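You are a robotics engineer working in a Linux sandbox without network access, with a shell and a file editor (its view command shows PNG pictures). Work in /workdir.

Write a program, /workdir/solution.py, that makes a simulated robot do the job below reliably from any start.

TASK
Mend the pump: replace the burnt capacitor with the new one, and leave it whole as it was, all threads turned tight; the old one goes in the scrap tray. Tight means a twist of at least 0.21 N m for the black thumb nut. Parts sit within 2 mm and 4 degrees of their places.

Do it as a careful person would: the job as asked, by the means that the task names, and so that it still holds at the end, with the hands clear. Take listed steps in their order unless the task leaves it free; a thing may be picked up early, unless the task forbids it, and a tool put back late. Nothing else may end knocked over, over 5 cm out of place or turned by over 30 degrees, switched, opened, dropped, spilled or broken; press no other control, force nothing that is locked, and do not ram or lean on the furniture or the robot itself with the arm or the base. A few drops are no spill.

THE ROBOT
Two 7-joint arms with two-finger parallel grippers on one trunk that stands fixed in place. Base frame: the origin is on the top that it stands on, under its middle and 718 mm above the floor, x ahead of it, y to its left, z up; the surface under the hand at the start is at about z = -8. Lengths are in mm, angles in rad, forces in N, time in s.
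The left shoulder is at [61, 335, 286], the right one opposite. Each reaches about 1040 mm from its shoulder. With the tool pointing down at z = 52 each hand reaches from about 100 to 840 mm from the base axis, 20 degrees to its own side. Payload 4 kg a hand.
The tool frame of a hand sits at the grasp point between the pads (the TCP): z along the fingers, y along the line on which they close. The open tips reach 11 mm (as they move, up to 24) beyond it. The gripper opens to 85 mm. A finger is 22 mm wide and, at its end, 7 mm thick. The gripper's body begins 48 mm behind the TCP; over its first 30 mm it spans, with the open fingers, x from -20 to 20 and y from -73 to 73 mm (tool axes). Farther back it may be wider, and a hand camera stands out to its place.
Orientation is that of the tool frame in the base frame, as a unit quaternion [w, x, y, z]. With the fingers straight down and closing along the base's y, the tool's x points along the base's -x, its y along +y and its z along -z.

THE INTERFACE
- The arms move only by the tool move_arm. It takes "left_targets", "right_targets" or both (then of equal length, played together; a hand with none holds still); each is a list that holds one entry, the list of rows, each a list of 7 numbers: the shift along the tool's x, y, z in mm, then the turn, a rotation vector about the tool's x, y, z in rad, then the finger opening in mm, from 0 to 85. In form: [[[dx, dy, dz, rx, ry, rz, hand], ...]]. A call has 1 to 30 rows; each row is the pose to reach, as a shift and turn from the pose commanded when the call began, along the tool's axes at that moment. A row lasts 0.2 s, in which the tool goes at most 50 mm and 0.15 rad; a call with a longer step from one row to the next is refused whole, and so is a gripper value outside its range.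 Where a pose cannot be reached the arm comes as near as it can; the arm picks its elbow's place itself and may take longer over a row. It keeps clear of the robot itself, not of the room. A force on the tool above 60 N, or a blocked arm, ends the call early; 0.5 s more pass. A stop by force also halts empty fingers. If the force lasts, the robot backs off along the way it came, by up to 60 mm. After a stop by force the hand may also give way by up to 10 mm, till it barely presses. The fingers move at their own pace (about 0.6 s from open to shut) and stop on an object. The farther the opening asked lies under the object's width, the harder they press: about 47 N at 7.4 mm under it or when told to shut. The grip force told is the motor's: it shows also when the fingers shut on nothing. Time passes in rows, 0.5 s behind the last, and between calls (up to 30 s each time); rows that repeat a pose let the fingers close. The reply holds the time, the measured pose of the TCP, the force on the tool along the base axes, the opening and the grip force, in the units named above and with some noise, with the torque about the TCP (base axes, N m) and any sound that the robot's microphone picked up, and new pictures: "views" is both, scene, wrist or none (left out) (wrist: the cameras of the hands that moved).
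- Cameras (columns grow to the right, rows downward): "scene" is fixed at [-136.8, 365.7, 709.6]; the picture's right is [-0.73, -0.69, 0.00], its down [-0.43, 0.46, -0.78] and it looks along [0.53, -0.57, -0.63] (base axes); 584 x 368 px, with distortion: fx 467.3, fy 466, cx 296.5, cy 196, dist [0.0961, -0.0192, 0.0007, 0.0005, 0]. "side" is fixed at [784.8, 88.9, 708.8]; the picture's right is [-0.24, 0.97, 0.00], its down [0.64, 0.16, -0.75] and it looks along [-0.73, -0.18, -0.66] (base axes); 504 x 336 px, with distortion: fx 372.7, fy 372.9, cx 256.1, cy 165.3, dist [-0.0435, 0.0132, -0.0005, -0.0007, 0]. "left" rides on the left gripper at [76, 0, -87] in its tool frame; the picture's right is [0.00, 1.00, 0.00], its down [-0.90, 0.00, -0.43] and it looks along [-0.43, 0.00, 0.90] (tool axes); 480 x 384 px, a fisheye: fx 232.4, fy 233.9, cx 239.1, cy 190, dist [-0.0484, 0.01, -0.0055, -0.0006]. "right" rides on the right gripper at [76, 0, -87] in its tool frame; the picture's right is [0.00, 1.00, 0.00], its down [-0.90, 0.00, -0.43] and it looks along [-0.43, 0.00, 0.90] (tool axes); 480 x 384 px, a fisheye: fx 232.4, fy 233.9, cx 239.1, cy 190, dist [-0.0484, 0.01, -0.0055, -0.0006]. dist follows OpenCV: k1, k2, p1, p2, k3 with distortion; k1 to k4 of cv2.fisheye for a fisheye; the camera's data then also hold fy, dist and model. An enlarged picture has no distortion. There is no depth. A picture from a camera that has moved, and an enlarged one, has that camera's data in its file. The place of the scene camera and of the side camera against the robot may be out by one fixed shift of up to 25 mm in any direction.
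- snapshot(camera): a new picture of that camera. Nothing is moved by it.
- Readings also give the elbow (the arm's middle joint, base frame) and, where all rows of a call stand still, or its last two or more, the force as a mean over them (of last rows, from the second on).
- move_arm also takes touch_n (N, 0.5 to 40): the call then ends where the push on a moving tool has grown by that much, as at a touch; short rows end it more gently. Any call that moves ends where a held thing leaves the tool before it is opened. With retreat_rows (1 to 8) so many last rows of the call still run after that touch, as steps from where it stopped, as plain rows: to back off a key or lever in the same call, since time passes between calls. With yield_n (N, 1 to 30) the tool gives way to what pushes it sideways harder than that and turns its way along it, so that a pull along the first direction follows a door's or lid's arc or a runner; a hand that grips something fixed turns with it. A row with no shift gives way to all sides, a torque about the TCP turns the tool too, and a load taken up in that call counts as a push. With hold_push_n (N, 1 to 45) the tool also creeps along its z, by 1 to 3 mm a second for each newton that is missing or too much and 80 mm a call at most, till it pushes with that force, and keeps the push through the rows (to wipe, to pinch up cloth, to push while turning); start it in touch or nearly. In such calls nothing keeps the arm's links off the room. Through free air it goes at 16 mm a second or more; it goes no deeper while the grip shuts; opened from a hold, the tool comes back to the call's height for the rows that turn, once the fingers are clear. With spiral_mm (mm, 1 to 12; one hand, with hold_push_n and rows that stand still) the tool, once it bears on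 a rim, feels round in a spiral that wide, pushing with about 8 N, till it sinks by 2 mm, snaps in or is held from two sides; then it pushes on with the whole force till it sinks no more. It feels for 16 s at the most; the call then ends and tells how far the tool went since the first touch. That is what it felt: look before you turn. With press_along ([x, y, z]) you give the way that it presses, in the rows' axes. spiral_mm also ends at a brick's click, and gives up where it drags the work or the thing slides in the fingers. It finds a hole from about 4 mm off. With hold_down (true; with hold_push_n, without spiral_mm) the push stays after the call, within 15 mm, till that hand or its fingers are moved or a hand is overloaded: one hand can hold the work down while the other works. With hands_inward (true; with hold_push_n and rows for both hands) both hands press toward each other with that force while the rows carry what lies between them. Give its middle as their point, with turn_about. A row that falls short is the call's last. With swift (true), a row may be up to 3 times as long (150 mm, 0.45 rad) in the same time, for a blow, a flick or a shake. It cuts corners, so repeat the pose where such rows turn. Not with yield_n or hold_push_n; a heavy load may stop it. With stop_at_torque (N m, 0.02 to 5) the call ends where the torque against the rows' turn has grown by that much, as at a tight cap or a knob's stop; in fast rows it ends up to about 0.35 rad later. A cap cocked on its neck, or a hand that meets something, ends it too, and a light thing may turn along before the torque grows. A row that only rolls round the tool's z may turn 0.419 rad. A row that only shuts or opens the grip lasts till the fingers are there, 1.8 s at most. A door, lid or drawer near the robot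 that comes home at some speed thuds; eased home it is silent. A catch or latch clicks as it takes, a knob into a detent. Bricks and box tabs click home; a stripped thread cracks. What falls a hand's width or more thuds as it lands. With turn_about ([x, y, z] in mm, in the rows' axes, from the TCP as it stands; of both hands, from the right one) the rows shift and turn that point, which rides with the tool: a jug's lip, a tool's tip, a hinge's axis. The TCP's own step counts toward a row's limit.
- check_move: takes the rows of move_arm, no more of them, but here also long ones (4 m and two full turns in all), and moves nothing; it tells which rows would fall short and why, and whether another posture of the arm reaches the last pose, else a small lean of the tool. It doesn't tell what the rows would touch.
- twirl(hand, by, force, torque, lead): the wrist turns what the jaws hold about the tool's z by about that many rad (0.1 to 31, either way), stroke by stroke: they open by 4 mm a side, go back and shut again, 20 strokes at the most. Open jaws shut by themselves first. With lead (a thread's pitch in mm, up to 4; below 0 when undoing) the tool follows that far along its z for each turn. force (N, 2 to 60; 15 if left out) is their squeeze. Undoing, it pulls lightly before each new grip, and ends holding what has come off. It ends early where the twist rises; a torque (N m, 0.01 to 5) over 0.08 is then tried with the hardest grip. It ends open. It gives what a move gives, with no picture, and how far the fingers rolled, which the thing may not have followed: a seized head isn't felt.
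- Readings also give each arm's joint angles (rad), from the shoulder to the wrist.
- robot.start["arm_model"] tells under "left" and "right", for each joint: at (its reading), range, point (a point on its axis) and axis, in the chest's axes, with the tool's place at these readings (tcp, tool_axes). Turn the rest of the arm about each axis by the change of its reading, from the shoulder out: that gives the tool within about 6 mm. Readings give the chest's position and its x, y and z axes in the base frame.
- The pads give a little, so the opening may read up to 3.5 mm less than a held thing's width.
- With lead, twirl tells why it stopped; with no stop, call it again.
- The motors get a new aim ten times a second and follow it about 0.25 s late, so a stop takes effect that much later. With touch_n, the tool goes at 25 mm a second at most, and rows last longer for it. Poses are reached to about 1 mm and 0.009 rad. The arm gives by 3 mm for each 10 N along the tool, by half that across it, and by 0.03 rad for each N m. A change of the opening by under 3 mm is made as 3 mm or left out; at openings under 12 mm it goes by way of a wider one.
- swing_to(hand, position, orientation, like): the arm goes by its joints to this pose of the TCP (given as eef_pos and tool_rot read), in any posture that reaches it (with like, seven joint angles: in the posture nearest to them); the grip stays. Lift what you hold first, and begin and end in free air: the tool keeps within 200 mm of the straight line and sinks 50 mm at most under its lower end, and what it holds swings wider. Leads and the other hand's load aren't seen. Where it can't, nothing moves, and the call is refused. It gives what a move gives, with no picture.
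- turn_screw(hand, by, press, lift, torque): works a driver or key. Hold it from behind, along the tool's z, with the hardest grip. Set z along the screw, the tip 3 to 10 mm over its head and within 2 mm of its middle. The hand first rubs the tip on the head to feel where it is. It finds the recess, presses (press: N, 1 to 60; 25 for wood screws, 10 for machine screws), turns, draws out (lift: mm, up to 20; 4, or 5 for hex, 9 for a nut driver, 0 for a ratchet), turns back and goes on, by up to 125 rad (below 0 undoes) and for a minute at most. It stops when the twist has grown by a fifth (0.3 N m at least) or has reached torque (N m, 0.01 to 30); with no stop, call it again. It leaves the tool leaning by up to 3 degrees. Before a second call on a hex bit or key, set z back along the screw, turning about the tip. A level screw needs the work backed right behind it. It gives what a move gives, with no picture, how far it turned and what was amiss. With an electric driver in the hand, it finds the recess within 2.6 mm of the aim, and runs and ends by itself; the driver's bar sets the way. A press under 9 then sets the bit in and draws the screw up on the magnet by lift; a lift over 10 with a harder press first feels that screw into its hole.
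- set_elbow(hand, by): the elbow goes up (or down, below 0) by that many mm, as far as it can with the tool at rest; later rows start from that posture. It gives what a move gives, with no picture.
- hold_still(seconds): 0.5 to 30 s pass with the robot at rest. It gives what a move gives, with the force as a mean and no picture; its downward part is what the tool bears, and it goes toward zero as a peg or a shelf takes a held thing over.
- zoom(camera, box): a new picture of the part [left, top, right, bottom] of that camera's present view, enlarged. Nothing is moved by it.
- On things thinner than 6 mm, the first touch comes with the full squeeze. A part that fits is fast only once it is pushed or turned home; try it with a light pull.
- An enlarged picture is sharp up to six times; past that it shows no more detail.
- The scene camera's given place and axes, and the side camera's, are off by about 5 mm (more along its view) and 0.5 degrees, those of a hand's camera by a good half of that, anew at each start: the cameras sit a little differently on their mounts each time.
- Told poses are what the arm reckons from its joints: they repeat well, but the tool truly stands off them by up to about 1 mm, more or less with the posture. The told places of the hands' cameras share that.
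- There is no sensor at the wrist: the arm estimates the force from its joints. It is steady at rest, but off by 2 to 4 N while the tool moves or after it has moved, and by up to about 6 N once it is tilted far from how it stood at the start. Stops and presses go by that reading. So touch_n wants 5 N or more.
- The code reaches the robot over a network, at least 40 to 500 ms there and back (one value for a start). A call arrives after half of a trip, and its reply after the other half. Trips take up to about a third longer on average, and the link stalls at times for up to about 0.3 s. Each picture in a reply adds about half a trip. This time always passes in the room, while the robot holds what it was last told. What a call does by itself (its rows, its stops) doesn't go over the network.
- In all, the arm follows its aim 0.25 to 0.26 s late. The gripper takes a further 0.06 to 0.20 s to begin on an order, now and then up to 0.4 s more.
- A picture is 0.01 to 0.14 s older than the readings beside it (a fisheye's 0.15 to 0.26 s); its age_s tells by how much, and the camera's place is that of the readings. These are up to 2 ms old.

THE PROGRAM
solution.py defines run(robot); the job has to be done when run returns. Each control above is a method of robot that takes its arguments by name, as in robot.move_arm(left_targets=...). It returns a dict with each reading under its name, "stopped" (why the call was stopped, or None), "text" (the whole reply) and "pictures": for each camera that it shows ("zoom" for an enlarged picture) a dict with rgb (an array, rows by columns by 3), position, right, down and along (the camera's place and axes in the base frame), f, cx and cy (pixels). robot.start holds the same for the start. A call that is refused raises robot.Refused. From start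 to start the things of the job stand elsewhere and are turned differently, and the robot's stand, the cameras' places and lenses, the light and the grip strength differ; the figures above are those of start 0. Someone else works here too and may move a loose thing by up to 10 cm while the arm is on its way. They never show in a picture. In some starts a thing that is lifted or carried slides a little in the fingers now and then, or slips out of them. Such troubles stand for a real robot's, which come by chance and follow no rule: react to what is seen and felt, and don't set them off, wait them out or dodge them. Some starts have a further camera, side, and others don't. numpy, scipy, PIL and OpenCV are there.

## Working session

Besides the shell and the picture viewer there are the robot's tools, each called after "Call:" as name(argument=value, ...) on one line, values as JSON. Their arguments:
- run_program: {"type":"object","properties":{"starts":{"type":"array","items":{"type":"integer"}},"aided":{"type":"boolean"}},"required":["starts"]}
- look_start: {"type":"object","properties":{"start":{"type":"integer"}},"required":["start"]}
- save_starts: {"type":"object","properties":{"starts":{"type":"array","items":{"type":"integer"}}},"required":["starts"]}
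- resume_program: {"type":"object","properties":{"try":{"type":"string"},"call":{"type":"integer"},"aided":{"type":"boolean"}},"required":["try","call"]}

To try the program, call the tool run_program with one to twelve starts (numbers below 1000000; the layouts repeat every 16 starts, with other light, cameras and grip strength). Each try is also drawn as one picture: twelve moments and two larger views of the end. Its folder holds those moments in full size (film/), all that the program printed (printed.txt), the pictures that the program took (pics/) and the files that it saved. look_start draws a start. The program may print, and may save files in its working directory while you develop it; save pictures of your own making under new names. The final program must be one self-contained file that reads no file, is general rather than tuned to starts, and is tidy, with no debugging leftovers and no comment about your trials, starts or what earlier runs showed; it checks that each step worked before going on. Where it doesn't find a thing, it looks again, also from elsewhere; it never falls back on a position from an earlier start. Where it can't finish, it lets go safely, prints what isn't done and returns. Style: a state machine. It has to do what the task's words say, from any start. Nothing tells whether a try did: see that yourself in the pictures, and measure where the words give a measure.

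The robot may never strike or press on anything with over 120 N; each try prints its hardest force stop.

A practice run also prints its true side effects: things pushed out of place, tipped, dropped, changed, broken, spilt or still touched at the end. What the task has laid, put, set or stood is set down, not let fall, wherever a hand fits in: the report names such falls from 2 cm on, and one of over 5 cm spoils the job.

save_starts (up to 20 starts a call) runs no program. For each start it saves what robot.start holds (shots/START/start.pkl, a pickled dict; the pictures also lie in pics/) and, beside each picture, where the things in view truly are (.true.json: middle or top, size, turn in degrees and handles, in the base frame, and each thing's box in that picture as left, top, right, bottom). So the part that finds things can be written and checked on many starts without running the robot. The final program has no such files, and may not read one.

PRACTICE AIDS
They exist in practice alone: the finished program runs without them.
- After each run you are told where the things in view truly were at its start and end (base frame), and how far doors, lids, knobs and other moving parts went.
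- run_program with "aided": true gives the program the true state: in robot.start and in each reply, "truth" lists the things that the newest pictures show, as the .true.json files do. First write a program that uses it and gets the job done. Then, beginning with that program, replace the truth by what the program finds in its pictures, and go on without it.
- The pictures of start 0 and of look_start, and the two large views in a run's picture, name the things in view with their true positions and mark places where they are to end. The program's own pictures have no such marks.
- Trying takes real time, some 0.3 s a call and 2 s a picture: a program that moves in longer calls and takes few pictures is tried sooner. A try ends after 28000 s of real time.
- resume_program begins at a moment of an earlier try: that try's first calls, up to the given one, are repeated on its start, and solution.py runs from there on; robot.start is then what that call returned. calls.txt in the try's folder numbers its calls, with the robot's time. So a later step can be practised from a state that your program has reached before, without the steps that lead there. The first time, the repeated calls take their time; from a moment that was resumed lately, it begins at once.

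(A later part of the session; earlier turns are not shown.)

```bash
cd /workdir && cat src/75_grasps.py; sed -n 1,300p src/80_job.py
```

```text
# ---------------------------------------------------------------- how the hands hold things

NUT_GRIP, COVER_GRIP, CAN_GRIP = 13.5, 28.0, 18.0     # how far the finger tips reach down each thing
LEANS = (0, 0.2, -0.2, 0.35, -0.35)                  # about the line on which the fingers close


def from_above(T, size, top, grip, width, rolls, leans, offsets=(0,)):
    """Tool poses that take a thing by its top, which is a point in its own frame; and what each costs."""
    ways = np.array(list(itertools.product(rolls, leans, offsets)))
    poses = [T @ downward((top - grip * Z) * size + (offset, 0, 2 * abs(lean)), roll) @ spin(lean * Y)
             @ shift(z=-finger_reach(width * size)) for roll, lean, offset in ways]
    return np.array(poses), np.abs(ways) @ (0, 40, 1.5) + 3 * (ways[:, 0] != rolls[0])


def nut_grasps(T, size):
    return from_above(T, size, NUT_HEIGHT * Z, NUT_GRIP, NUT_WIDTH, ROLLS, (0,))[0]


def loose_nut_grasps(T, size):
    """Tool poses that pick the nut up, and what each costs.

    If it does not stand upright, the hand is to lean so far that it can set the nut down a quarter turn farther over."""
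    sides = [T[:3, :3] @ heading(roll) for roll in ROLLS + NUT_FLAT] if abs(T[2, 2]) > 0.7 else [T[:3, 2]]
    foot = apply(T, NUT_HEIGHT / 2 * size * Z) - (NUT_GRIP - NUT_HEIGHT / 2) * size * Z
    poses, costs = [], []
    ways = (0, 1), (0.2, 1), (0.2, -1), (0.4, 1), (0.4, -1), (0.72, 1), (0.85, -1)
    for (lean, camera), side in itertools.product(ways, sides):
        tips = frame(foot + math.sin(lean) * (10 * Z - 5 * side), -Z, camera * side) @ spin(-camera * lean * Y)
        poses.append(tips @ shift(z=-finger_reach(NUT_WIDTH * size)))
        costs.append(60 * (lean < 0.7 if tipped(T) else lean > 0))
    return np.array(poses), np.array(costs)


def cover_grasps(T, size):
    leans, offsets = (*LEANS, 0.7, -0.7), (0, 18, -18, 34, -34)
    return from_above(T, size, COVER_MIDDLE * X, COVER_GRIP, COVER_WIDTH, (math.pi, 0), leans, offsets)


def cover_span(T):
    """How wide the cover at T is between fingers that come from above."""
    return COVER_HEIGHT if abs(T[2, 1]) > 0.7 else COVER_WIDTH


def tipped_cover_grasps(T, size):
    """Tool poses that pick up a cover that has fallen over, and what each costs.

    The hand is to lean so far that it can set the cover on an end, or from there upright."""
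    up = np.abs(T[2, :3]).argmax()
    ahead = T[:3, 0 if up else 2]
    box, top = frame(apply(T, COVER_CENTRE * size), T[:3, up] * T[2, up], ahead), COVER_SIDES[up] / 2 * Z
    poses, costs = from_above(box, size, top, COVER_GRIP, cover_span(T), (math.pi, 0), (*LEANS, 0.78, -0.78), (0, 12, -12))
    leans = -poses[:, :3, 2] @ ahead
    return poses, costs + 100 * ((np.abs(leans) if up else leans) < 0.6)


def top_grasps(T, size):
    return from_above(T, size, CAN_LENGTH * Z, CAN_GRIP, 2 * CAN_RADIUS, (math.pi, 0), LEANS)


def lying_grasps(can, size, way):
    """Tool poses that take a lying capacitor, what each costs, and how wide it is between the fingers.

    The ways: "foot" is across it near the blades with the camera on their side, so that the other hand can take
    it by its top; "across" is anywhere across it; "ends" is from the blades' tips to its top."""
    axis, radius = can[:3, 2], CAN_RADIUS * size
    width, least_depth = ((CAN_LENGTH + BLADE_LENGTH) * size, 7) if way == "ends" else (2 * radius, 3)
    if way == "foot":
        ways = [(12, -axis, lean) for lean in (0, 0.2, 0.45, 0.7)]
    else:
        places, side = ((12, 24, 36), axis) if way == "across" else ([(CAN_LENGTH - BLADE_LENGTH) / 2], np.cross(axis, Z))
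        ways = itertools.product(places, (side, -side), np.linspace(-1, 1, 11 if way == "across" else 25))
    tips = oblong(finger_reach(width) * Z, 22, width + 26)
    poses, costs = [], []
    for place, camera_side, lean in ways:
        for tilt in (0,) if way == "ends" else (0, -0.2, 0.2, -0.35, 0.35):
            for depth in range(11, least_depth - 1, -2):
                T = (frame(apply(can, place * size * Z), -Z, camera_side) @ spin(tilt * X) @ spin(-lean * Y)
                     @ shift(z=depth - finger_reach(width)))
                if apply(T, tips)[:, 2].min() > can[2, 3] - radius + 2:
                    poses.append(T)
                    costs.append(10 * abs(lean - 0.1) + 20 * abs(tilt) + 0.8 * (11 - depth))
    return np.array(poses), np.array(costs), width


def tips_on(point, T):
    """The tool pose, turned as T is, at which the shut finger tips rest on the point."""
    corners = oblong(finger_reach(0) * Z, 22, 14) @ T[:3, :3].T
    return pose(point - corners[corners[:, 2] < corners[:, 2].min() + 1].mean(0), T[:3, :3])


def presses(pump, size):
    """Tool poses at which shut finger tips hover 5 mm over the board, and what each costs.

    The nearer to the socket they press, the better they keep the pump from tipping."""
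    poses, costs = [], []
    for spot in ((-6, 17), (-6, -17), (6, 16), (6, -16), (14, 0), (15, 12), (15, -12)):
        for azimuth, lean, roll in itertools.product(np.arange(-5, 6) * math.pi / 8, (0.6, 0.8, 1.0, 1.2), ROLLS[::3]):
            T = frame((0, 0, 0), -math.cos(lean) * Z - math.sin(lean) * heading(azimuth), Z) @ spin(roll * Z)
            poses.append(pump @ tips_on(size * np.array([*spot, BOARD[2]]) + 5 * Z, T))
            costs.append(0.25 * spot[0] + 0.2 * abs(spot[1]))
    return np.array(poses), np.array(costs)


def leaning_cans(size):
    """Poses of a capacitor whose foot is on the floor, so that it lies down across the origin; and their costs."""
    points, poses, costs = np.vstack([can_points(size), *blade_points(size)]), [], []
    for lean, toward, roll in itertools.product((0.75, 0.5, 0.25), ROLLS, (0, math.pi)):
        T = spin(toward * Z) @ shift(x=-23) @ spin(lean * Y) @ shift(z=BLADE_LENGTH) @ spin(roll * Z)
        poses.append(shift(z=-apply(T, points)[:, 2].min()) @ T)
        costs.append(10 * math.sin(toward) ** 2 - 20 * lean)
    return np.array(poses), np.array(costs)


# ---------------------------------------------------------------- the job

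TIGHT, TWIST_DOUBT = 0.21, 0.07             # N m: what counts as tight, and how far a mean reading may be off
STROKE, PITCH = 5 * math.pi / 6, 1.0        # five of the nut's twelve teeth; mm for each turn
HOLD_DOWN = 35.0    # N on the board while the old capacitor is pulled
MOST_STEPS, MOST_TRIES = 100, 8
ON_THE_PUMP = ("nut", "cover", "stud", *CANS)


class Job(Bench):
    """Each state does one step, checks it and names the next state."""

    def __init__(self, robot):
        super().__init__(robot)
        self.done, self.failures = set(), collections.Counter()
        self.trouble, self.afresh, self.checked_width = None, False, 0.0

    def work(self, state="survey"):
        for steps in itertools.count():
            self.rig.whim = 5.0 * self.failures[state]
            try:
                state = getattr(self, state if steps < MOST_STEPS else "give_up")()
            except Trouble as trouble:
                print(f"{state}: {trouble}")
                self.failures[state] += 1
                self.trouble, self.afresh = trouble, self.failures[state] % 3 == 0
                state = "recover" if self.failures[state] < MOST_TRIES else "give_up"
            if state is None:
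                return

    def next_step(self):
        """The state that follows from what is on the pump and in the hands."""
        arm, closing = self.holder, "new" in self.fitted
        for state in ("survey", "measure"):
            if state not in self.done:
                return state
        if arm.holds == "nut":
            return "start_nut" if closing and arm.grasp[2, 2] < -0.99 else "park_nut"
        if arm.holds == "cover":
            return "fit_cover" if closing and arm.grasp[2, 2] < -0.6 else "park_cover"
        if arm.holds == "old":
            return "scrap_old"
        if arm.holds == "new":
            return "check_blades" if arm is self.main and arm.grasp[2, 2] < -0.85 else "relay_new"
        if closing and "press_home" not in self.done:
            return "press_home"
        if closing:
            return "tighten" if "nut" in self.fitted else "take_nut" if "cover" in self.fitted else "take_cover"
        for name, fitted, loose in (("nut", "unscrew", "take_nut"), ("cover", "take_cover", "take_cover"),
                                    ("old", "pull_old", "pick_old")):
            if self.middle(name)[2] > self.socket[2, 3]:
                return fitted if name in self.fitted else loose
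        return "pick_new" if "check_tray" in self.done else "pick_old"

    @property
    def holder(self):
        return self.helper if self.helper.holds else self.main

    # -- when a step has failed

    def recover(self):
        """Brings the hands into free air, sees what they still hold, and looks for what is missing.

        A load is put down for a search, and also if it sits badly or a step keeps failing with it."""
        lost = self.trouble.name if isinstance(self.trouble, Missing) else None
        if lost:
            self.misses.append((lost, self.middle(lost)))
        for arm in (self.helper, self.main):
            if arm.holds and (not arm.squeezes or arm.width < arm.held_width - 3):
                lost, arm.holds, arm.load = arm.holds, None, ()
                self.note_fall(lost, arm.pose @ arm.grasp)
            elif arm.holds in self.fitted or (arm.holds and arm.holds == arm.other.holds):
                self.let_go(arm)
            self.back_off(arm)
            if arm.holds and (not self.check_grasp(arm) or self.afresh or lost):
                self.rest(arm.other)
                self.park(arm, leeway=15)
        if lost:
            self.search(lost)
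        elif isinstance(self.trouble, Barred) and not self.holder.holds and self.helper.eye.correction.any():
            self.main, self.helper = self.helper, self.main
        return self.next_step()

    def fallen_off(self, name):
        """Notes that a part is no longer on the pump, and gives the trouble that starts a search for it."""
        self.fitted.remove(name)
        self.note_fall(name, self.places[name])
        return Missing(name)

    def give_up(self):
        for arm in self.rig.arms:
            for self.rig.whim in (0, 10, 20):
                with contextlib.suppress(Trouble):
                    if arm.holds in self.fitted:
                        self.let_go(arm)
                    self.back_off(arm)
                    if arm.holds and arm.squeezes:
                        self.check_grasp(arm)
                        self.park(arm, leeway=8 + self.rig.whim)
                    self.rest(arm)
        steps = {"the old capacitor is not in the scrap tray": "check_tray" in self.done,
                 "the new capacitor is not fitted": "press_home" in self.done,
                 "the cover is not on": "cover" in self.fitted,
                 "the nut is not tight": "tighten" in self.done}
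        print("Not done:", "; ".join(step for step, done in steps.items() if not done) or "the hands are not at rest")

    # -- finding everything

    def survey(self):
        self.rig.table, again = -5.0, self.failures["survey"]
        offset = 70 * heading(2.0 * again) * bool(again)
        self.rest(self.main)
        for arm in (self.helper, self.main):
            for x, y, yaw, lean in ((260, 130, math.pi, 0), (330, 40, 0, 0), (230, 140, 0, -0.35), (380, 560, 0, 0)):
                T = downward(offset * (y < 500) + (x, y * arm.side, 420), yaw)
                with contextlib.suppress(Barred):
                    arm.travel([T @ spin(lean * Y), T @ spin(0.6 * Z), T @ spin(-0.6 * Z)], 85)
                    self.views.append(arm.eye.look())
        self.find_pump()
        points = landmarks(self.views)
        free = np.minimum(self.rig.distance(points, ("leaflet",)), self.rig.trunk_distance(points)) > 30
        leaflet = find_leaflet(points[free & (np.abs(points[:, 2] - 140) < 125)], self.rig.table, self.middle("pump"))
        if leaflet is not None:
            self.note("leaflet", leaflet)
            self.rig.footprints += list(apply(leaflet, list(itertools.product((-180, 180), (0,), (0, 280))))[:, :2])
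        for name in ("tray", "block", "new"):
            for T in self.sightings(name, self.views, self.rig.table + LOOKS[name].height)[:1]:
                self.note(name, T)
                self.rig.footprints += list((self.middle(name) + ring(LOOKS[name].width / 2, n=8))[:, :2])
        for name in ("tray", "new") + ("leaflet", "block") * (not again):
            if name not in self.places:
                raise Trouble(f"the {name} is nowhere to be seen")
        self.done.add("survey")
        return "measure"

    def find_pump(self):
        """Looks closer at what may be the cover until the warning sign turns up."""
        for T in self.sightings("cover", self.views, self.rig.table + PUMP_HEIGHT):
            point = apply(T, LOOKS["cover"].middle)
            arm = self.looker(point)
            with contextlib.suppress(Barred):
                self.face(arm, point, (230, 280), 0)
                cover = level_cover(arm.eye.zoom(point, 80), point[2], self.size, 20.0)
                if cover is not None:
                    self.rig.footprints += list(apply(cover, oblong(-10 * X, 220, 108))[:, :2])
                    return self.note_pump(cover)
        raise Trouble("the pump is nowhere to be seen")

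    def ease(self, arm):
        """How well the arm can do the work at the pump and the tray, with the other arm helping."""
        pump, new = self.places["pump"], self.places["new"]
        tasks = [(arm, *cover_grasps(pump, self.size)), (arm, nut_grasps(pump, self.size), 0),
                 (arm, *self.pulling_grasps(arm))]
        tasks += [(arm.other, *lying_grasps(can, self.size, "foot")[:2]) for can in (new, reversed_can(new, self.size))]
        ratings = [(hand.rate(poses, 45, ("tray", "table", *ON_THE_PUMP)) - costs).max() for hand, poses, costs in tasks]
        return np.maximum(ratings, [-150] * 3 + [-30] * 2).sum() + self.ease_at_tray(arm)

    def ease_at_tray(self, arm):
        cans, costs = leaning_cans(self.size)
        poses = self.tray_floor @ cans @ top_grasps(np.eye(4), self.size)[0][0]
        return max(-150, *(arm.rate(poses, 45, ("tray", "table", *ON_THE_PUMP)) - costs / 3))

    def measure(self):
        """Each hand looks at the warning sign from all round, to learn its camera's place and the pump's."""
        self.helper, self.main = sorted(self.rig.arms, key=self.ease)
        for arm in (self.helper, self.main):
            self.rest(arm.other)
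            if not self.circle(arm) and (arm is self.main or not self.failures["measure"]):
                raise Missing("cover")
        self.done.add("measure")
        return "unscrew"

    def circle(self, arm):
        """Tells whether the hand saw the sign well enough."""
        sign = functools.partial(self.middle, "cover")
        axes = downward(sign() + 60 * Z, 0)
        axes = (axes @ spin(-arm.chain.solve(axes)[0][0, 6] * arm.chain.sense * Z))[:3, :3]
        order, sights, miss = arm.chain.sense * (-1 if arm.joints[6] > 0 else 1), [], np.inf
        for roll, height, lean in ((-2.4, 170, 0 * X), (-1.6, 100, 0.4 * Y), (-0.8, 60, 0 * X), (-0.5, 75, -0.4 * X),
                                   (0.3, 75, 0.4 * X), (0.8, 60, 0 * X), (1.6, 75, -0.3 * Y), (2.4, 60, 0 * X)):
            away = np.cross(unit(sign() - arm.chain.shoulder), Z)
            ways = list(itertools.product((0, 50, 100), (0, 0.35, 0.7, 1.0, -0.35)))
            poses = [pose(sign(), turn(slant * away) @ axes) @ spin(roll * order * Z) @ spin(lean) @ shift(z=-height - more)
                     for more, slant in ways]
            try:
                arm.travel(arm.ranked(poses, 85, np.abs(ways) @ (0.2, 40), back=0), 85)
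            except Barred:
                continue
            view = arm.eye.zoom(sign(), 45)
            corners = sign_near(view, self.places["pump"], self.size)
            if corners is not None:
                sights.append((view, corners))
            if corners is not None and len(sights) > 1:
                cover, size, miss = calibrate(arm.eye, sights, self.places["pump"], self.size)
                if miss < 1.2:
                    self.size, self.rig.table = size, cover[2, 3] - PUMP_HEIGHT * size
                    self.note_pump(cover)
        if len(sights) < 5 or miss > 1.2:
            arm.eye.correction = np.zeros(6)
        return arm.eye.correction.any()

    # -- opening the pump

    def for_turning(self, poses, way, room=1.5):
        """Of the tool poses at the nut, those first that leave the wrist room to turn that way."""
        chain = self.main.chain
        costs = 6 * np.abs(chain.solve(poses)[0][:, 6] + room * way * chain.sense)
        return self.main.ranked(poses, 45, costs, ON_THE_PUMP)

    def nut_height(self, T):
        """How far over the cover the nut is seen on the stud with the hand turned as in T; NaN if it is not."""
        self.see_cover(self.main, T)
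        pump, view = self.places["pump"], self.main.eye.zoom(self.middle("nut"), 30)
        nut, found = self.fit("nut", [view], pump @ shift(z=3), [1.2, 1.2, 3, 0.01, 0.01, 0.2], 6)
        return nut[2, 3] - pump[2, 3] if found > PLAIN - 0.1 else np.nan

    def reach_nut(self, way):
        """Brings the open hand round the nut on the stud."""
        height = self.nut_height(self.for_turning(nut_grasps(self.places["pump"], self.size), way)[0])
        nut = self.places["pump"] @ shift(z=np.clip(np.nan_to_num(height, nan=4) - 1.5, 0, 7))
        self.reach(self.main, self.for_turning(nut_grasps(nut, self.size), way)[0], 45)

    def leave_nut(self):
        self.main.grip(50)
        self.main.advance(-50)

    def turn_nut(self, way, torque, *reports):
        """Turns the nut until the robot gives one of the reports; stroke by stroke, lest the arm wind itself up."""
        arm = self.main
        for _ in range(30):
            if gap(arm.pose, self.places["pump"])[0] > 45:
                self.reach_nut(way)
            start = arm.aim
            text = arm.act("twirl", by=STROKE * way, force=25.0, lead=PITCH * way, torque=torque)["text"]
            if any(report in text for report in reports):
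                return
            if "shut on nothing" in text:
                raise self.fallen_off("nut")
            arm.go(shift(z=arm.pose[2, 3] - start[2, 3]) @ start)
            if arm.wound:
                self.leave_nut()
        raise Trouble(f"the nut does not come {'tight' if way > 0 else 'off'}")

    def unscrew(self):
        arm = self.main
        self.turn_nut(-1, 0.7, "come off")
        self.fitted.remove("nut")
        self.hold(arm, "nut", inverse(nut_grasps(np.eye(4), self.size)[0]))
        arm.opening = 0.0
        arm.advance(-25)
        self.check_grasp(arm)
        return "park_nut"

    def park_nut(self):
        self.park(self.holder)
        return self.next_step()

    def take_cover(self):
        """From the pump or from the table; from there, if there is room, with a hold that suits the pump."""
        arm, opening = self.main, COVER_WIDTH * self.size + 13

        def grasps():
            poses, costs = cover_grasps(self.places["cover"], self.size)
            costs = costs - arm.rate(cover_grasps(self.places["pump"], self.size)[0], opening, ON_THE_PUMP).clip(-100)
            return arm.ranked(poses, opening, costs, ("cover", "stud", *CANS))

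        if not tipped(self.places["cover"]):
            if "new" in self.fitted and self.middle("cover")[2] < self.deck[2]:
                self.see_board(arm, self.places["pump"] @ inverse(self.places["cover"]) @ grasps()[0])
            self.see_cover(arm, grasps()[0])
        if tipped(self.places["cover"]):
            return "turn_cover"
        self.reach(arm, grasps()[0], opening)
        self.take(arm, "cover", COVER_WIDTH * self.size, 5.0)
        arm.rise(12, 3)
        self.fitted.discard("cover")
        arm.rise((COVER_HEIGHT + STUD_HEIGHT) * self.size + 4, 12)
        self.check_slide(arm)
        return self.next_step()

    def turn_cover(self):
        """Takes a cover that has fallen over, so as to set it down a quarter turn nearer to upright."""
        arm = self.main

        def grasps():
            poses, costs = tipped_cover_grasps(self.places["cover"], self.size)
            return arm.ranked(poses, 80, costs, ("cover",))

        self.peer(arm, self.middle("cover"), grasps()[0], 0, 110)
        self.see(arm, "cover")
        if tipped(self.places["cover"]):
            span = cover_span(self.places["cover"]) * self.size
            self.reach(arm, grasps()[0], span + 15)
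            self.take(arm, "cover", span, 5.0)
            arm.rise(50, 12)
            return "park_cover"
        return "take_cover"
```

```bash
cd /workdir && sed -n 301,630p src/80_job.py
```

```text
    def park_cover(self):
        self.park(self.holder)
        return self.next_step()

    # -- the old capacitor

    def press_approaches(self, arm):
        poses, costs = presses(self.places["pump"], self.size)
        return shift(z=6) @ arm.ranked(poses, 0, costs, ("nut", "cover") * ("cover" in self.fitted), 45, True) @ shift(z=-45)

    def pulling_grasps(self, arm):
        """Grasps of the old capacitor and their costs, which are high if the other hand then has no way to the board."""
        poses, costs = top_grasps(self.socket, self.size)
        ratings = arm.rate(poses, 44, ON_THE_PUMP) - costs
        for i in np.argsort(-ratings)[:min(4, np.isfinite(ratings).sum())]:
            with arm.supposed_at(poses[i], 30), arm.other.supposed_at(self.rests(arm.other)[0], 0), contextlib.suppress(Barred):
                arm.other.way(self.press_approaches(arm.other), 0, ON_THE_PUMP)
                costs[i] -= 100
                break
        return poses, costs + 100

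    def hold_down(self):
        """The helper presses on the board, for the pump is light enough to come up with the capacitor."""
        arm = self.helper
        arm.grip(0)
        T = arm.travel(self.press_approaches(arm), within=1.0) @ shift(z=45)
        if arm.meets(T, 12) or not arm.feel(shift(z=-20) @ T, 1.5, 9):
            raise Trouble("the helping hand does not find the board")
        arm.play([arm.aim] * 8, hold_push_n=HOLD_DOWN, hold_down=True, press_along=(-arm.aim[2, :3]).tolist())
        return T

    def pull_old(self):
        arm = self.main
        self.rest(arm.other)
        poses, costs = self.pulling_grasps(arm)
        grasp = inverse(self.socket) @ arm.travel(arm.ranked(poses, 44, costs, ("old", "stud")) @ shift(z=-55), 85)
        self.see(arm, "pump")
        self.reach(arm, self.socket @ grasp @ shift(z=55), 44)
        try:
            self.take(arm, "old", 2 * CAN_RADIUS * self.size)
        except Trouble:
            raise self.fallen_off("old") if self.rig.has_heard("pop") else Missing("old") from None
        press = self.hold_down()
        seated, unloaded = arm.aim, arm.reading("wrist_force")[2]
        arm.rise(26, 2)
        if arm.reading("wrist_force")[2] < unloaded - 10:
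            arm.go(seated, step=2)
            raise Trouble("the old capacitor does not come out")
        self.fitted.remove("old")
        self.helper.go(press, step=5)
        self.helper.advance(-45)
        self.rest(self.helper)
        arm.rise(60, 15)
        return "scrap_old"

    def see_tray(self, arm):
        self.face(arm, self.middle("tray"), (130, 200), 70)
        self.see(arm, "tray")

    def scrap_old(self):
        arm = self.holder
        self.see_tray(arm)
        stands, costs = self.stands(arm)
        self.lower(arm, arm.ranked(self.tray_floor @ stands @ inverse(arm.grasp), 45, costs, ("tray", "table")))
        return "check_tray"

    def check_tray(self):
        arm = self.looker(self.middle("tray"))
        self.see_tray(arm)
        view = arm.eye.zoom(self.middle("tray"), 70)
        inside = apply(self.places["tray"], np.mgrid[-36:37:2, -32:33:2, 16:17].reshape(3, -1).T)
        if not np.diff(np.nanpercentile(sample(brownness(view), view.project(inside)), [35, 94])) > 0.17:
            raise Missing("old")
        self.done.add("check_tray")
        return "pick_new"

    def pick_old(self):
        if np.linalg.norm((self.middle("old") - self.middle("tray"))[:2]) < 35:
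            self.done.add("check_tray")
        else:
            self.pick("old", [(arm, "across", -self.ease_at_tray(arm)) for arm in self.rig.arms])
        return self.next_step()

    # -- the new capacitor

    def pick(self, name, ways):
        """Picks a lying capacitor up in the best of the ways (arm, kind of grasp, cost); tells the kind."""
        arm, ignore = self.looker(self.middle(name)), (name, "table")
        self.face(arm, self.middle(name), (90, 140, 200))
        self.see(arm, name)
        for _ in range(3):
            can, options = self.places[name], []
            for arm, way, cost in ways:
                poses, costs, width = lying_grasps(can, self.size, way)
                rating = (arm.rate(poses, width + 14, ignore, 48) - costs).max() - cost
                options.append((rating + self.rig.whim * self.rig.dice.random(), arm, way, poses, costs, width))
            _, arm, way, poses, costs, width = max(options, key=lambda option: option[0])
            self.rest(arm.other)
            T = arm.travel(arm.ranked(poses, width + 14, costs, ignore, 48) @ shift(z=-48), width + 14) @ shift(z=48)
            self.see(arm, name)
            distance, angle = gap(can, self.places[name])
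            if distance < 6 and angle < 0.12:
                self.reach(arm, self.places[name] @ inverse(can) @ T, width + 14, back=48)
                self.take(arm, name, width)
                arm.advance(-48, 12)
                self.check_grasp(arm)
                return way
        raise Missing(name)

    def pick_new(self):
        ways = [(arm, way, cost) for arm in self.rig.arms for way, cost in (("across", 25), ("ends", 35))]
        return "hand_over" if self.pick("new", [(self.helper, "foot", 0), *ways]) == "foot" else "relay_new"

    def relay_new(self):
        """Lays the capacitor where the helper can take it by its foot."""
        arm, rolls = self.holder, np.array([0, 0.3, -0.3, 0.6, -0.6])
        self.rest(arm.other)
        spots, costs = self.free_spots(self.helper, self.middle("pump") * (1, 0.5, 1) + 80 * X, 120)
        cans = np.array([lying(spot + CAN_RADIUS * self.size * Z, yaw) for spot in spots for yaw in ROLLS])
        grasps, grasp_costs, width = lying_grasps(cans[0], self.size, "foot")
        foot = inverse(cans[0]) @ grasps[grasp_costs.argmin()]
        costs = np.repeat(costs, len(ROLLS)) - self.helper.rate(shift(z=20) @ cans @ foot, width + 14, ("table",))
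        poses = cans[:, None] @ [spin(roll * Z) for roll in rolls] @ self.upside(arm) @ inverse(arm.grasp)
        self.lower(arm, arm.ranked(poses, arm.width + 14, np.add.outer(costs, 25 * np.abs(rolls)).ravel(), ("table",)))
        return "pick_new"

    def meetings(self, offer, grasps):
        """Poses of the capacitor in mid-air, the best first, that suit the helper at offer and the main hand at one
        of the grasps; both are given in the capacitor's frame."""
        level = inverse(frame((0, 0, 0), Z, offer[:3, 2]))
        places = np.array(list(itertools.product(range(130, 420, 70), range(-200, 201, 100), (170, 250, 330))))
        cans, costs = [], []
        for place, cost in zip(places, self.rig.brink(places) + 0.15 * places[:, 2]):
            for azimuth, lean, roll in itertools.product((1.1, 1.57, 2.0), (0.7, 1.0), (0, 0.4, -0.4)):
                axis = math.sin(lean) * heading(azimuth * self.main.side) + math.cos(lean) * Z
                cans.append(frame(place, axis, -Z) @ spin(roll * Z) @ level)
                costs.append(cost + 5 * abs(roll))
        costs = costs - self.main.rate(np.array(cans)[:, None] @ grasps, 50, back=90).reshape(len(cans), -1).max(1)
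        return self.helper.ranked(np.array(cans) @ offer, 50, costs, back=90) @ inverse(offer)

    def read_blades(self, arm, views):
        """Puts the roll of the capacitor in the hand right, by views that are given in the hand's frame."""
        rolled, plain = fit_blades(views, arm.grasp, self.size)
        if plain < PLAIN_BLADES:
            raise Trouble("the capacitor's blades are not to be seen")
        arm.grasp = rolled

    def hand_over(self):
        giver, taker = self.helper, self.main
        poses, costs = top_grasps(self.socket, self.size)
        grasp = inverse(self.socket) @ taker.ranked(poses, 44, costs, ("stud",))[0]
        grasps = np.array([spin((roll + CAN_FLAT) * Z) @ grasp for roll in (0, math.pi)])
        self.read_blades(giver, [giver.eye.zoom(apply(giver.pose @ giver.grasp, 10 * Z), 35).within(giver.pose)])
        giver.travel(self.meetings(inverse(giver.grasp), grasps) @ inverse(giver.grasp))
        self.check_grasp(giver)
        can = giver.pose @ giver.grasp
        grasp = inverse(can) @ taker.travel(taker.ranked(can @ grasps, 50, back=90) @ shift(z=-85), 50) @ shift(z=85)
        taker.go(can @ grasp @ shift(z=-35))
        can, found = self.fit("new", [taker.eye.zoom(apply(can, 25 * Z), 40)], can, [2, 2, 2, 0.02, 0.02, 1e-4], 6)
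        if found < PLAIN - 0.15:
            raise Trouble("the new capacitor is not to be seen in the helping hand")
        self.places["new"] = can
        taker.go(can @ grasp @ shift(z=-28), within=0.7)
        if taker.meets(can @ grasp):
            raise Trouble("the hands met")
        self.take(taker, "new", 2 * CAN_RADIUS * self.size)
        giver.holds, giver.load = None, ()
        giver.grip(55)
        giver.advance(-60)
        return "check_blades"

    def check_blades(self):
        """The helper looks from two sides at the blades of the capacitor in the main hand."""
        arm, looker, views = self.main, self.helper, []
        self.checked_width = arm.width
        stance = frame(55 * X - 35 * Z, -X, -Z)
        grasps = np.array([spin(roll * Z) for roll in ROLLS]) @ inverse(arm.grasp)
        if gap(looker.pose, arm.pose)[0] > 200:
            can = self.meetings(stance, grasps)[0]
            arm.travel(arm.ranked(can @ grasps, 50, back=0))
        else:
            can = arm.pose @ arm.grasp
            can = frame(can[:3, 3], can[:3, 2], -looker.pose[:3, 2])
        looker.travel(looker.ranked([can @ spin(roll * Z) @ stance for roll in (0, 0.4, -0.4)], 70, np.arange(3), back=0), 70)
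        for wanted in (0, 1.0):
            toward = (inverse(arm.pose @ arm.grasp) @ looker.pose)[:3, 3]
            rolls = wrap(bearing(toward) + np.array([wanted, -wanted, wanted + math.pi, math.pi - wanted]))
            poses = [arm.pose @ arm.grasp @ spin(roll * Z) @ inverse(arm.grasp) for roll in rolls]
            with contextlib.suppress(Barred):
                arm.travel(arm.ranked(poses, 40, 5 * np.abs(rolls), back=0, other=True))
            views.append(looker.eye.zoom(apply(arm.pose @ arm.grasp, 15 * Z), 38).within(arm.pose))
        if not self.check_grasp(arm, views):
            raise Trouble("the new capacitor is not to be seen in the hand")
        self.read_blades(arm, views)
        return "plug_in"

    def plug_in(self):
        """Touches the board beside the slots to learn its height, feels for the slots and starts the blades in them."""
        arm, depth = self.main, BLADE_LENGTH * self.size
        poses = np.array([self.socket @ spin(roll * Z) @ inverse(arm.grasp) for roll in (0, math.pi)])
        T = arm.ranked(poses, 40, 3 * poses[:, :3, 0] @ self.socket[:3, 0], ("stud", "pump"))[0]
        home = inverse(self.socket) @ T @ arm.grasp
        self.see_board(arm, T)
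        arm.travel(shift(z=75) @ self.socket @ home @ inverse(arm.grasp))
        self.check_slide(arm)
        if abs(arm.width - self.checked_width) > 0.25:
            raise Trouble("the new capacitor has rolled in the fingers")
        T = self.socket @ home @ inverse(arm.grasp)
        T[2, 3] = arm.peck(pose(-4.5 * self.socket[:3, 0]) @ T, depth + 8, -5)[2] - depth
        arm.rise(5)
        self.rig.heard.clear()
        arm.seat(T, depth, depth - 1.7, 1.0)
        arm.press(T[2, 3] - 2, 26.0, "snap")
        self.let_go(arm)
        self.fitted.add("new")
        self.note("new", self.socket)
        arm.advance(-55)
        return "press_home"

    def press_home(self):
        """The contacts may take more force than the grip can carry, so the shut fingers press on the top."""
        arm = self.main
        if not self.rig.has_heard("snap"):
            poses, costs = top_grasps(self.socket, self.size)
            top = apply(self.socket, CAN_LENGTH * self.size * Z)
            poses = arm.ranked([tips_on(top, T) for T in poses], 0, costs, ("stud", "new"))
            arm.grip(0)
            T = shift(z=-30) @ arm.travel(shift(z=30) @ poses)
            arm.peck(T, BLADE_LENGTH + 6, -10)
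            arm.press(T[2, 3] - 4, 54.0, "snap")
            proud = arm.pose[2, 3] - T[2, 3]
            arm.rise(45)
            if not self.rig.has_heard("snap") and abs(proud) > 2:
                raise Trouble("the new capacitor does not go home")
        self.done.add("press_home")
        return "take_cover"

    # -- closing the pump

    def fit_cover(self):
        arm, pump, lift = self.main, self.places["pump"], (COVER_HEIGHT + STUD_HEIGHT) * self.size
        arm.travel(shift(z=lift + 25) @ pump @ inverse(arm.grasp))
        self.check_slide(arm)
        T = pump @ inverse(arm.grasp)
        arm.go(shift(z=lift + 5) @ T, within=0.7)
        if arm.meets(shift(z=18) @ T, 9):
            raise Trouble("the cover meets something on its way down")
        arm.seat(T, 13.0, 2.2, 0.8)
        if arm.pose[2, 3] < T[2, 3] - 6:
            raise Missing("pump")
        self.let_go(arm)
        arm.advance(-50)
        self.note("cover", pump)
        self.see_cover(arm, T)
        distance, angle = gap(self.places["cover"], pump)
        if distance > 3 or angle > 0.03:
            raise Trouble("the cover does not sit on the pump")
        self.fitted.add("cover")
        return "take_nut"

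    def take_nut(self):
        arm = self.main

        def grasps():
            poses, costs = loose_nut_grasps(self.places["nut"], self.size)
            return arm.ranked(poses, 42, costs, ("nut", "table"))

        camera, _, fingers = grasps()[0][:3, :3].T
        self.peer(arm, self.middle("nut"), downward(0 * X, bearing(0.1 * camera - fingers)), 10, 60)
        self.see(arm, "nut")
        self.reach(arm, grasps()[0], 42)
        self.take(arm, "nut", NUT_WIDTH * self.size)
        arm.advance(-50, 15)
        return self.next_step()

    def start_nut(self):
        """Gives the nut its first turn without letting go, and tries with a light pull whether it has caught."""
        arm, rim = self.main, STUD_HEIGHT * self.size

        def homes():
            return self.for_turning(np.array([self.places["pump"] @ spin(roll * Z) @ inverse(arm.grasp) for roll in ROLLS]), 1, 2.4)

        self.see_cover(arm, homes()[0])
        home = shift(z=-40) @ arm.travel(shift(z=40) @ homes()) @ arm.grasp
        if self.check_grasp(arm) and arm.grasp[2, 2] > -0.99:
            return "park_nut"
        T = home @ inverse(arm.grasp)
        arm.go(shift(z=rim + 4) @ T, step=15, within=0.4)
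        if not arm.feel(shift(z=-3) @ T, 0.8, 6):
            raise Trouble("the nut does not find the stud")
        about = arm.aim @ arm.grasp
        arm.play([about @ spin(-0.14 * k * Z) @ inverse(arm.grasp) for k in range(1, 31)], hold_push_n=6.0)
        if not arm.tug():
            raise Trouble("the nut has not caught the thread")
        self.let_go(arm, 16)
        self.fitted.add("nut")
        nut = upright(self.places["nut"][:3, 3], bearing(arm.aim[:3, 0]))
        arm.go(nut_grasps(nut, self.size)[0], step=5, within=0.7)
        return "tighten"

    def tighten(self):
        """Runs the nut down until the twist rises, and turns on until it is tight by the measure of the open hand."""
        arm = self.main
        self.turn_nut(1, 2 * TIGHT, "torque asked for", "turns too hard")
        start, idle = arm.aim, arm.wring(-np.inf)
        arm.go(start)
        arm.grip(0)
        twist = arm.wring(idle + TIGHT + 2 * TWIST_DOUBT) - idle
        self.leave_nut()
        if twist < TIGHT + TWIST_DOUBT:
            raise Trouble("the nut is not tight yet")
        if not self.nut_height(start) < 4.5:
            raise Trouble("the nut is not seen down on the cover")
        self.done.add("tighten")
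        return "finish"

    def finish(self):
        for arm in self.rig.arms:
            self.rest(arm)


def run(robot):
    Job(robot).work()
```

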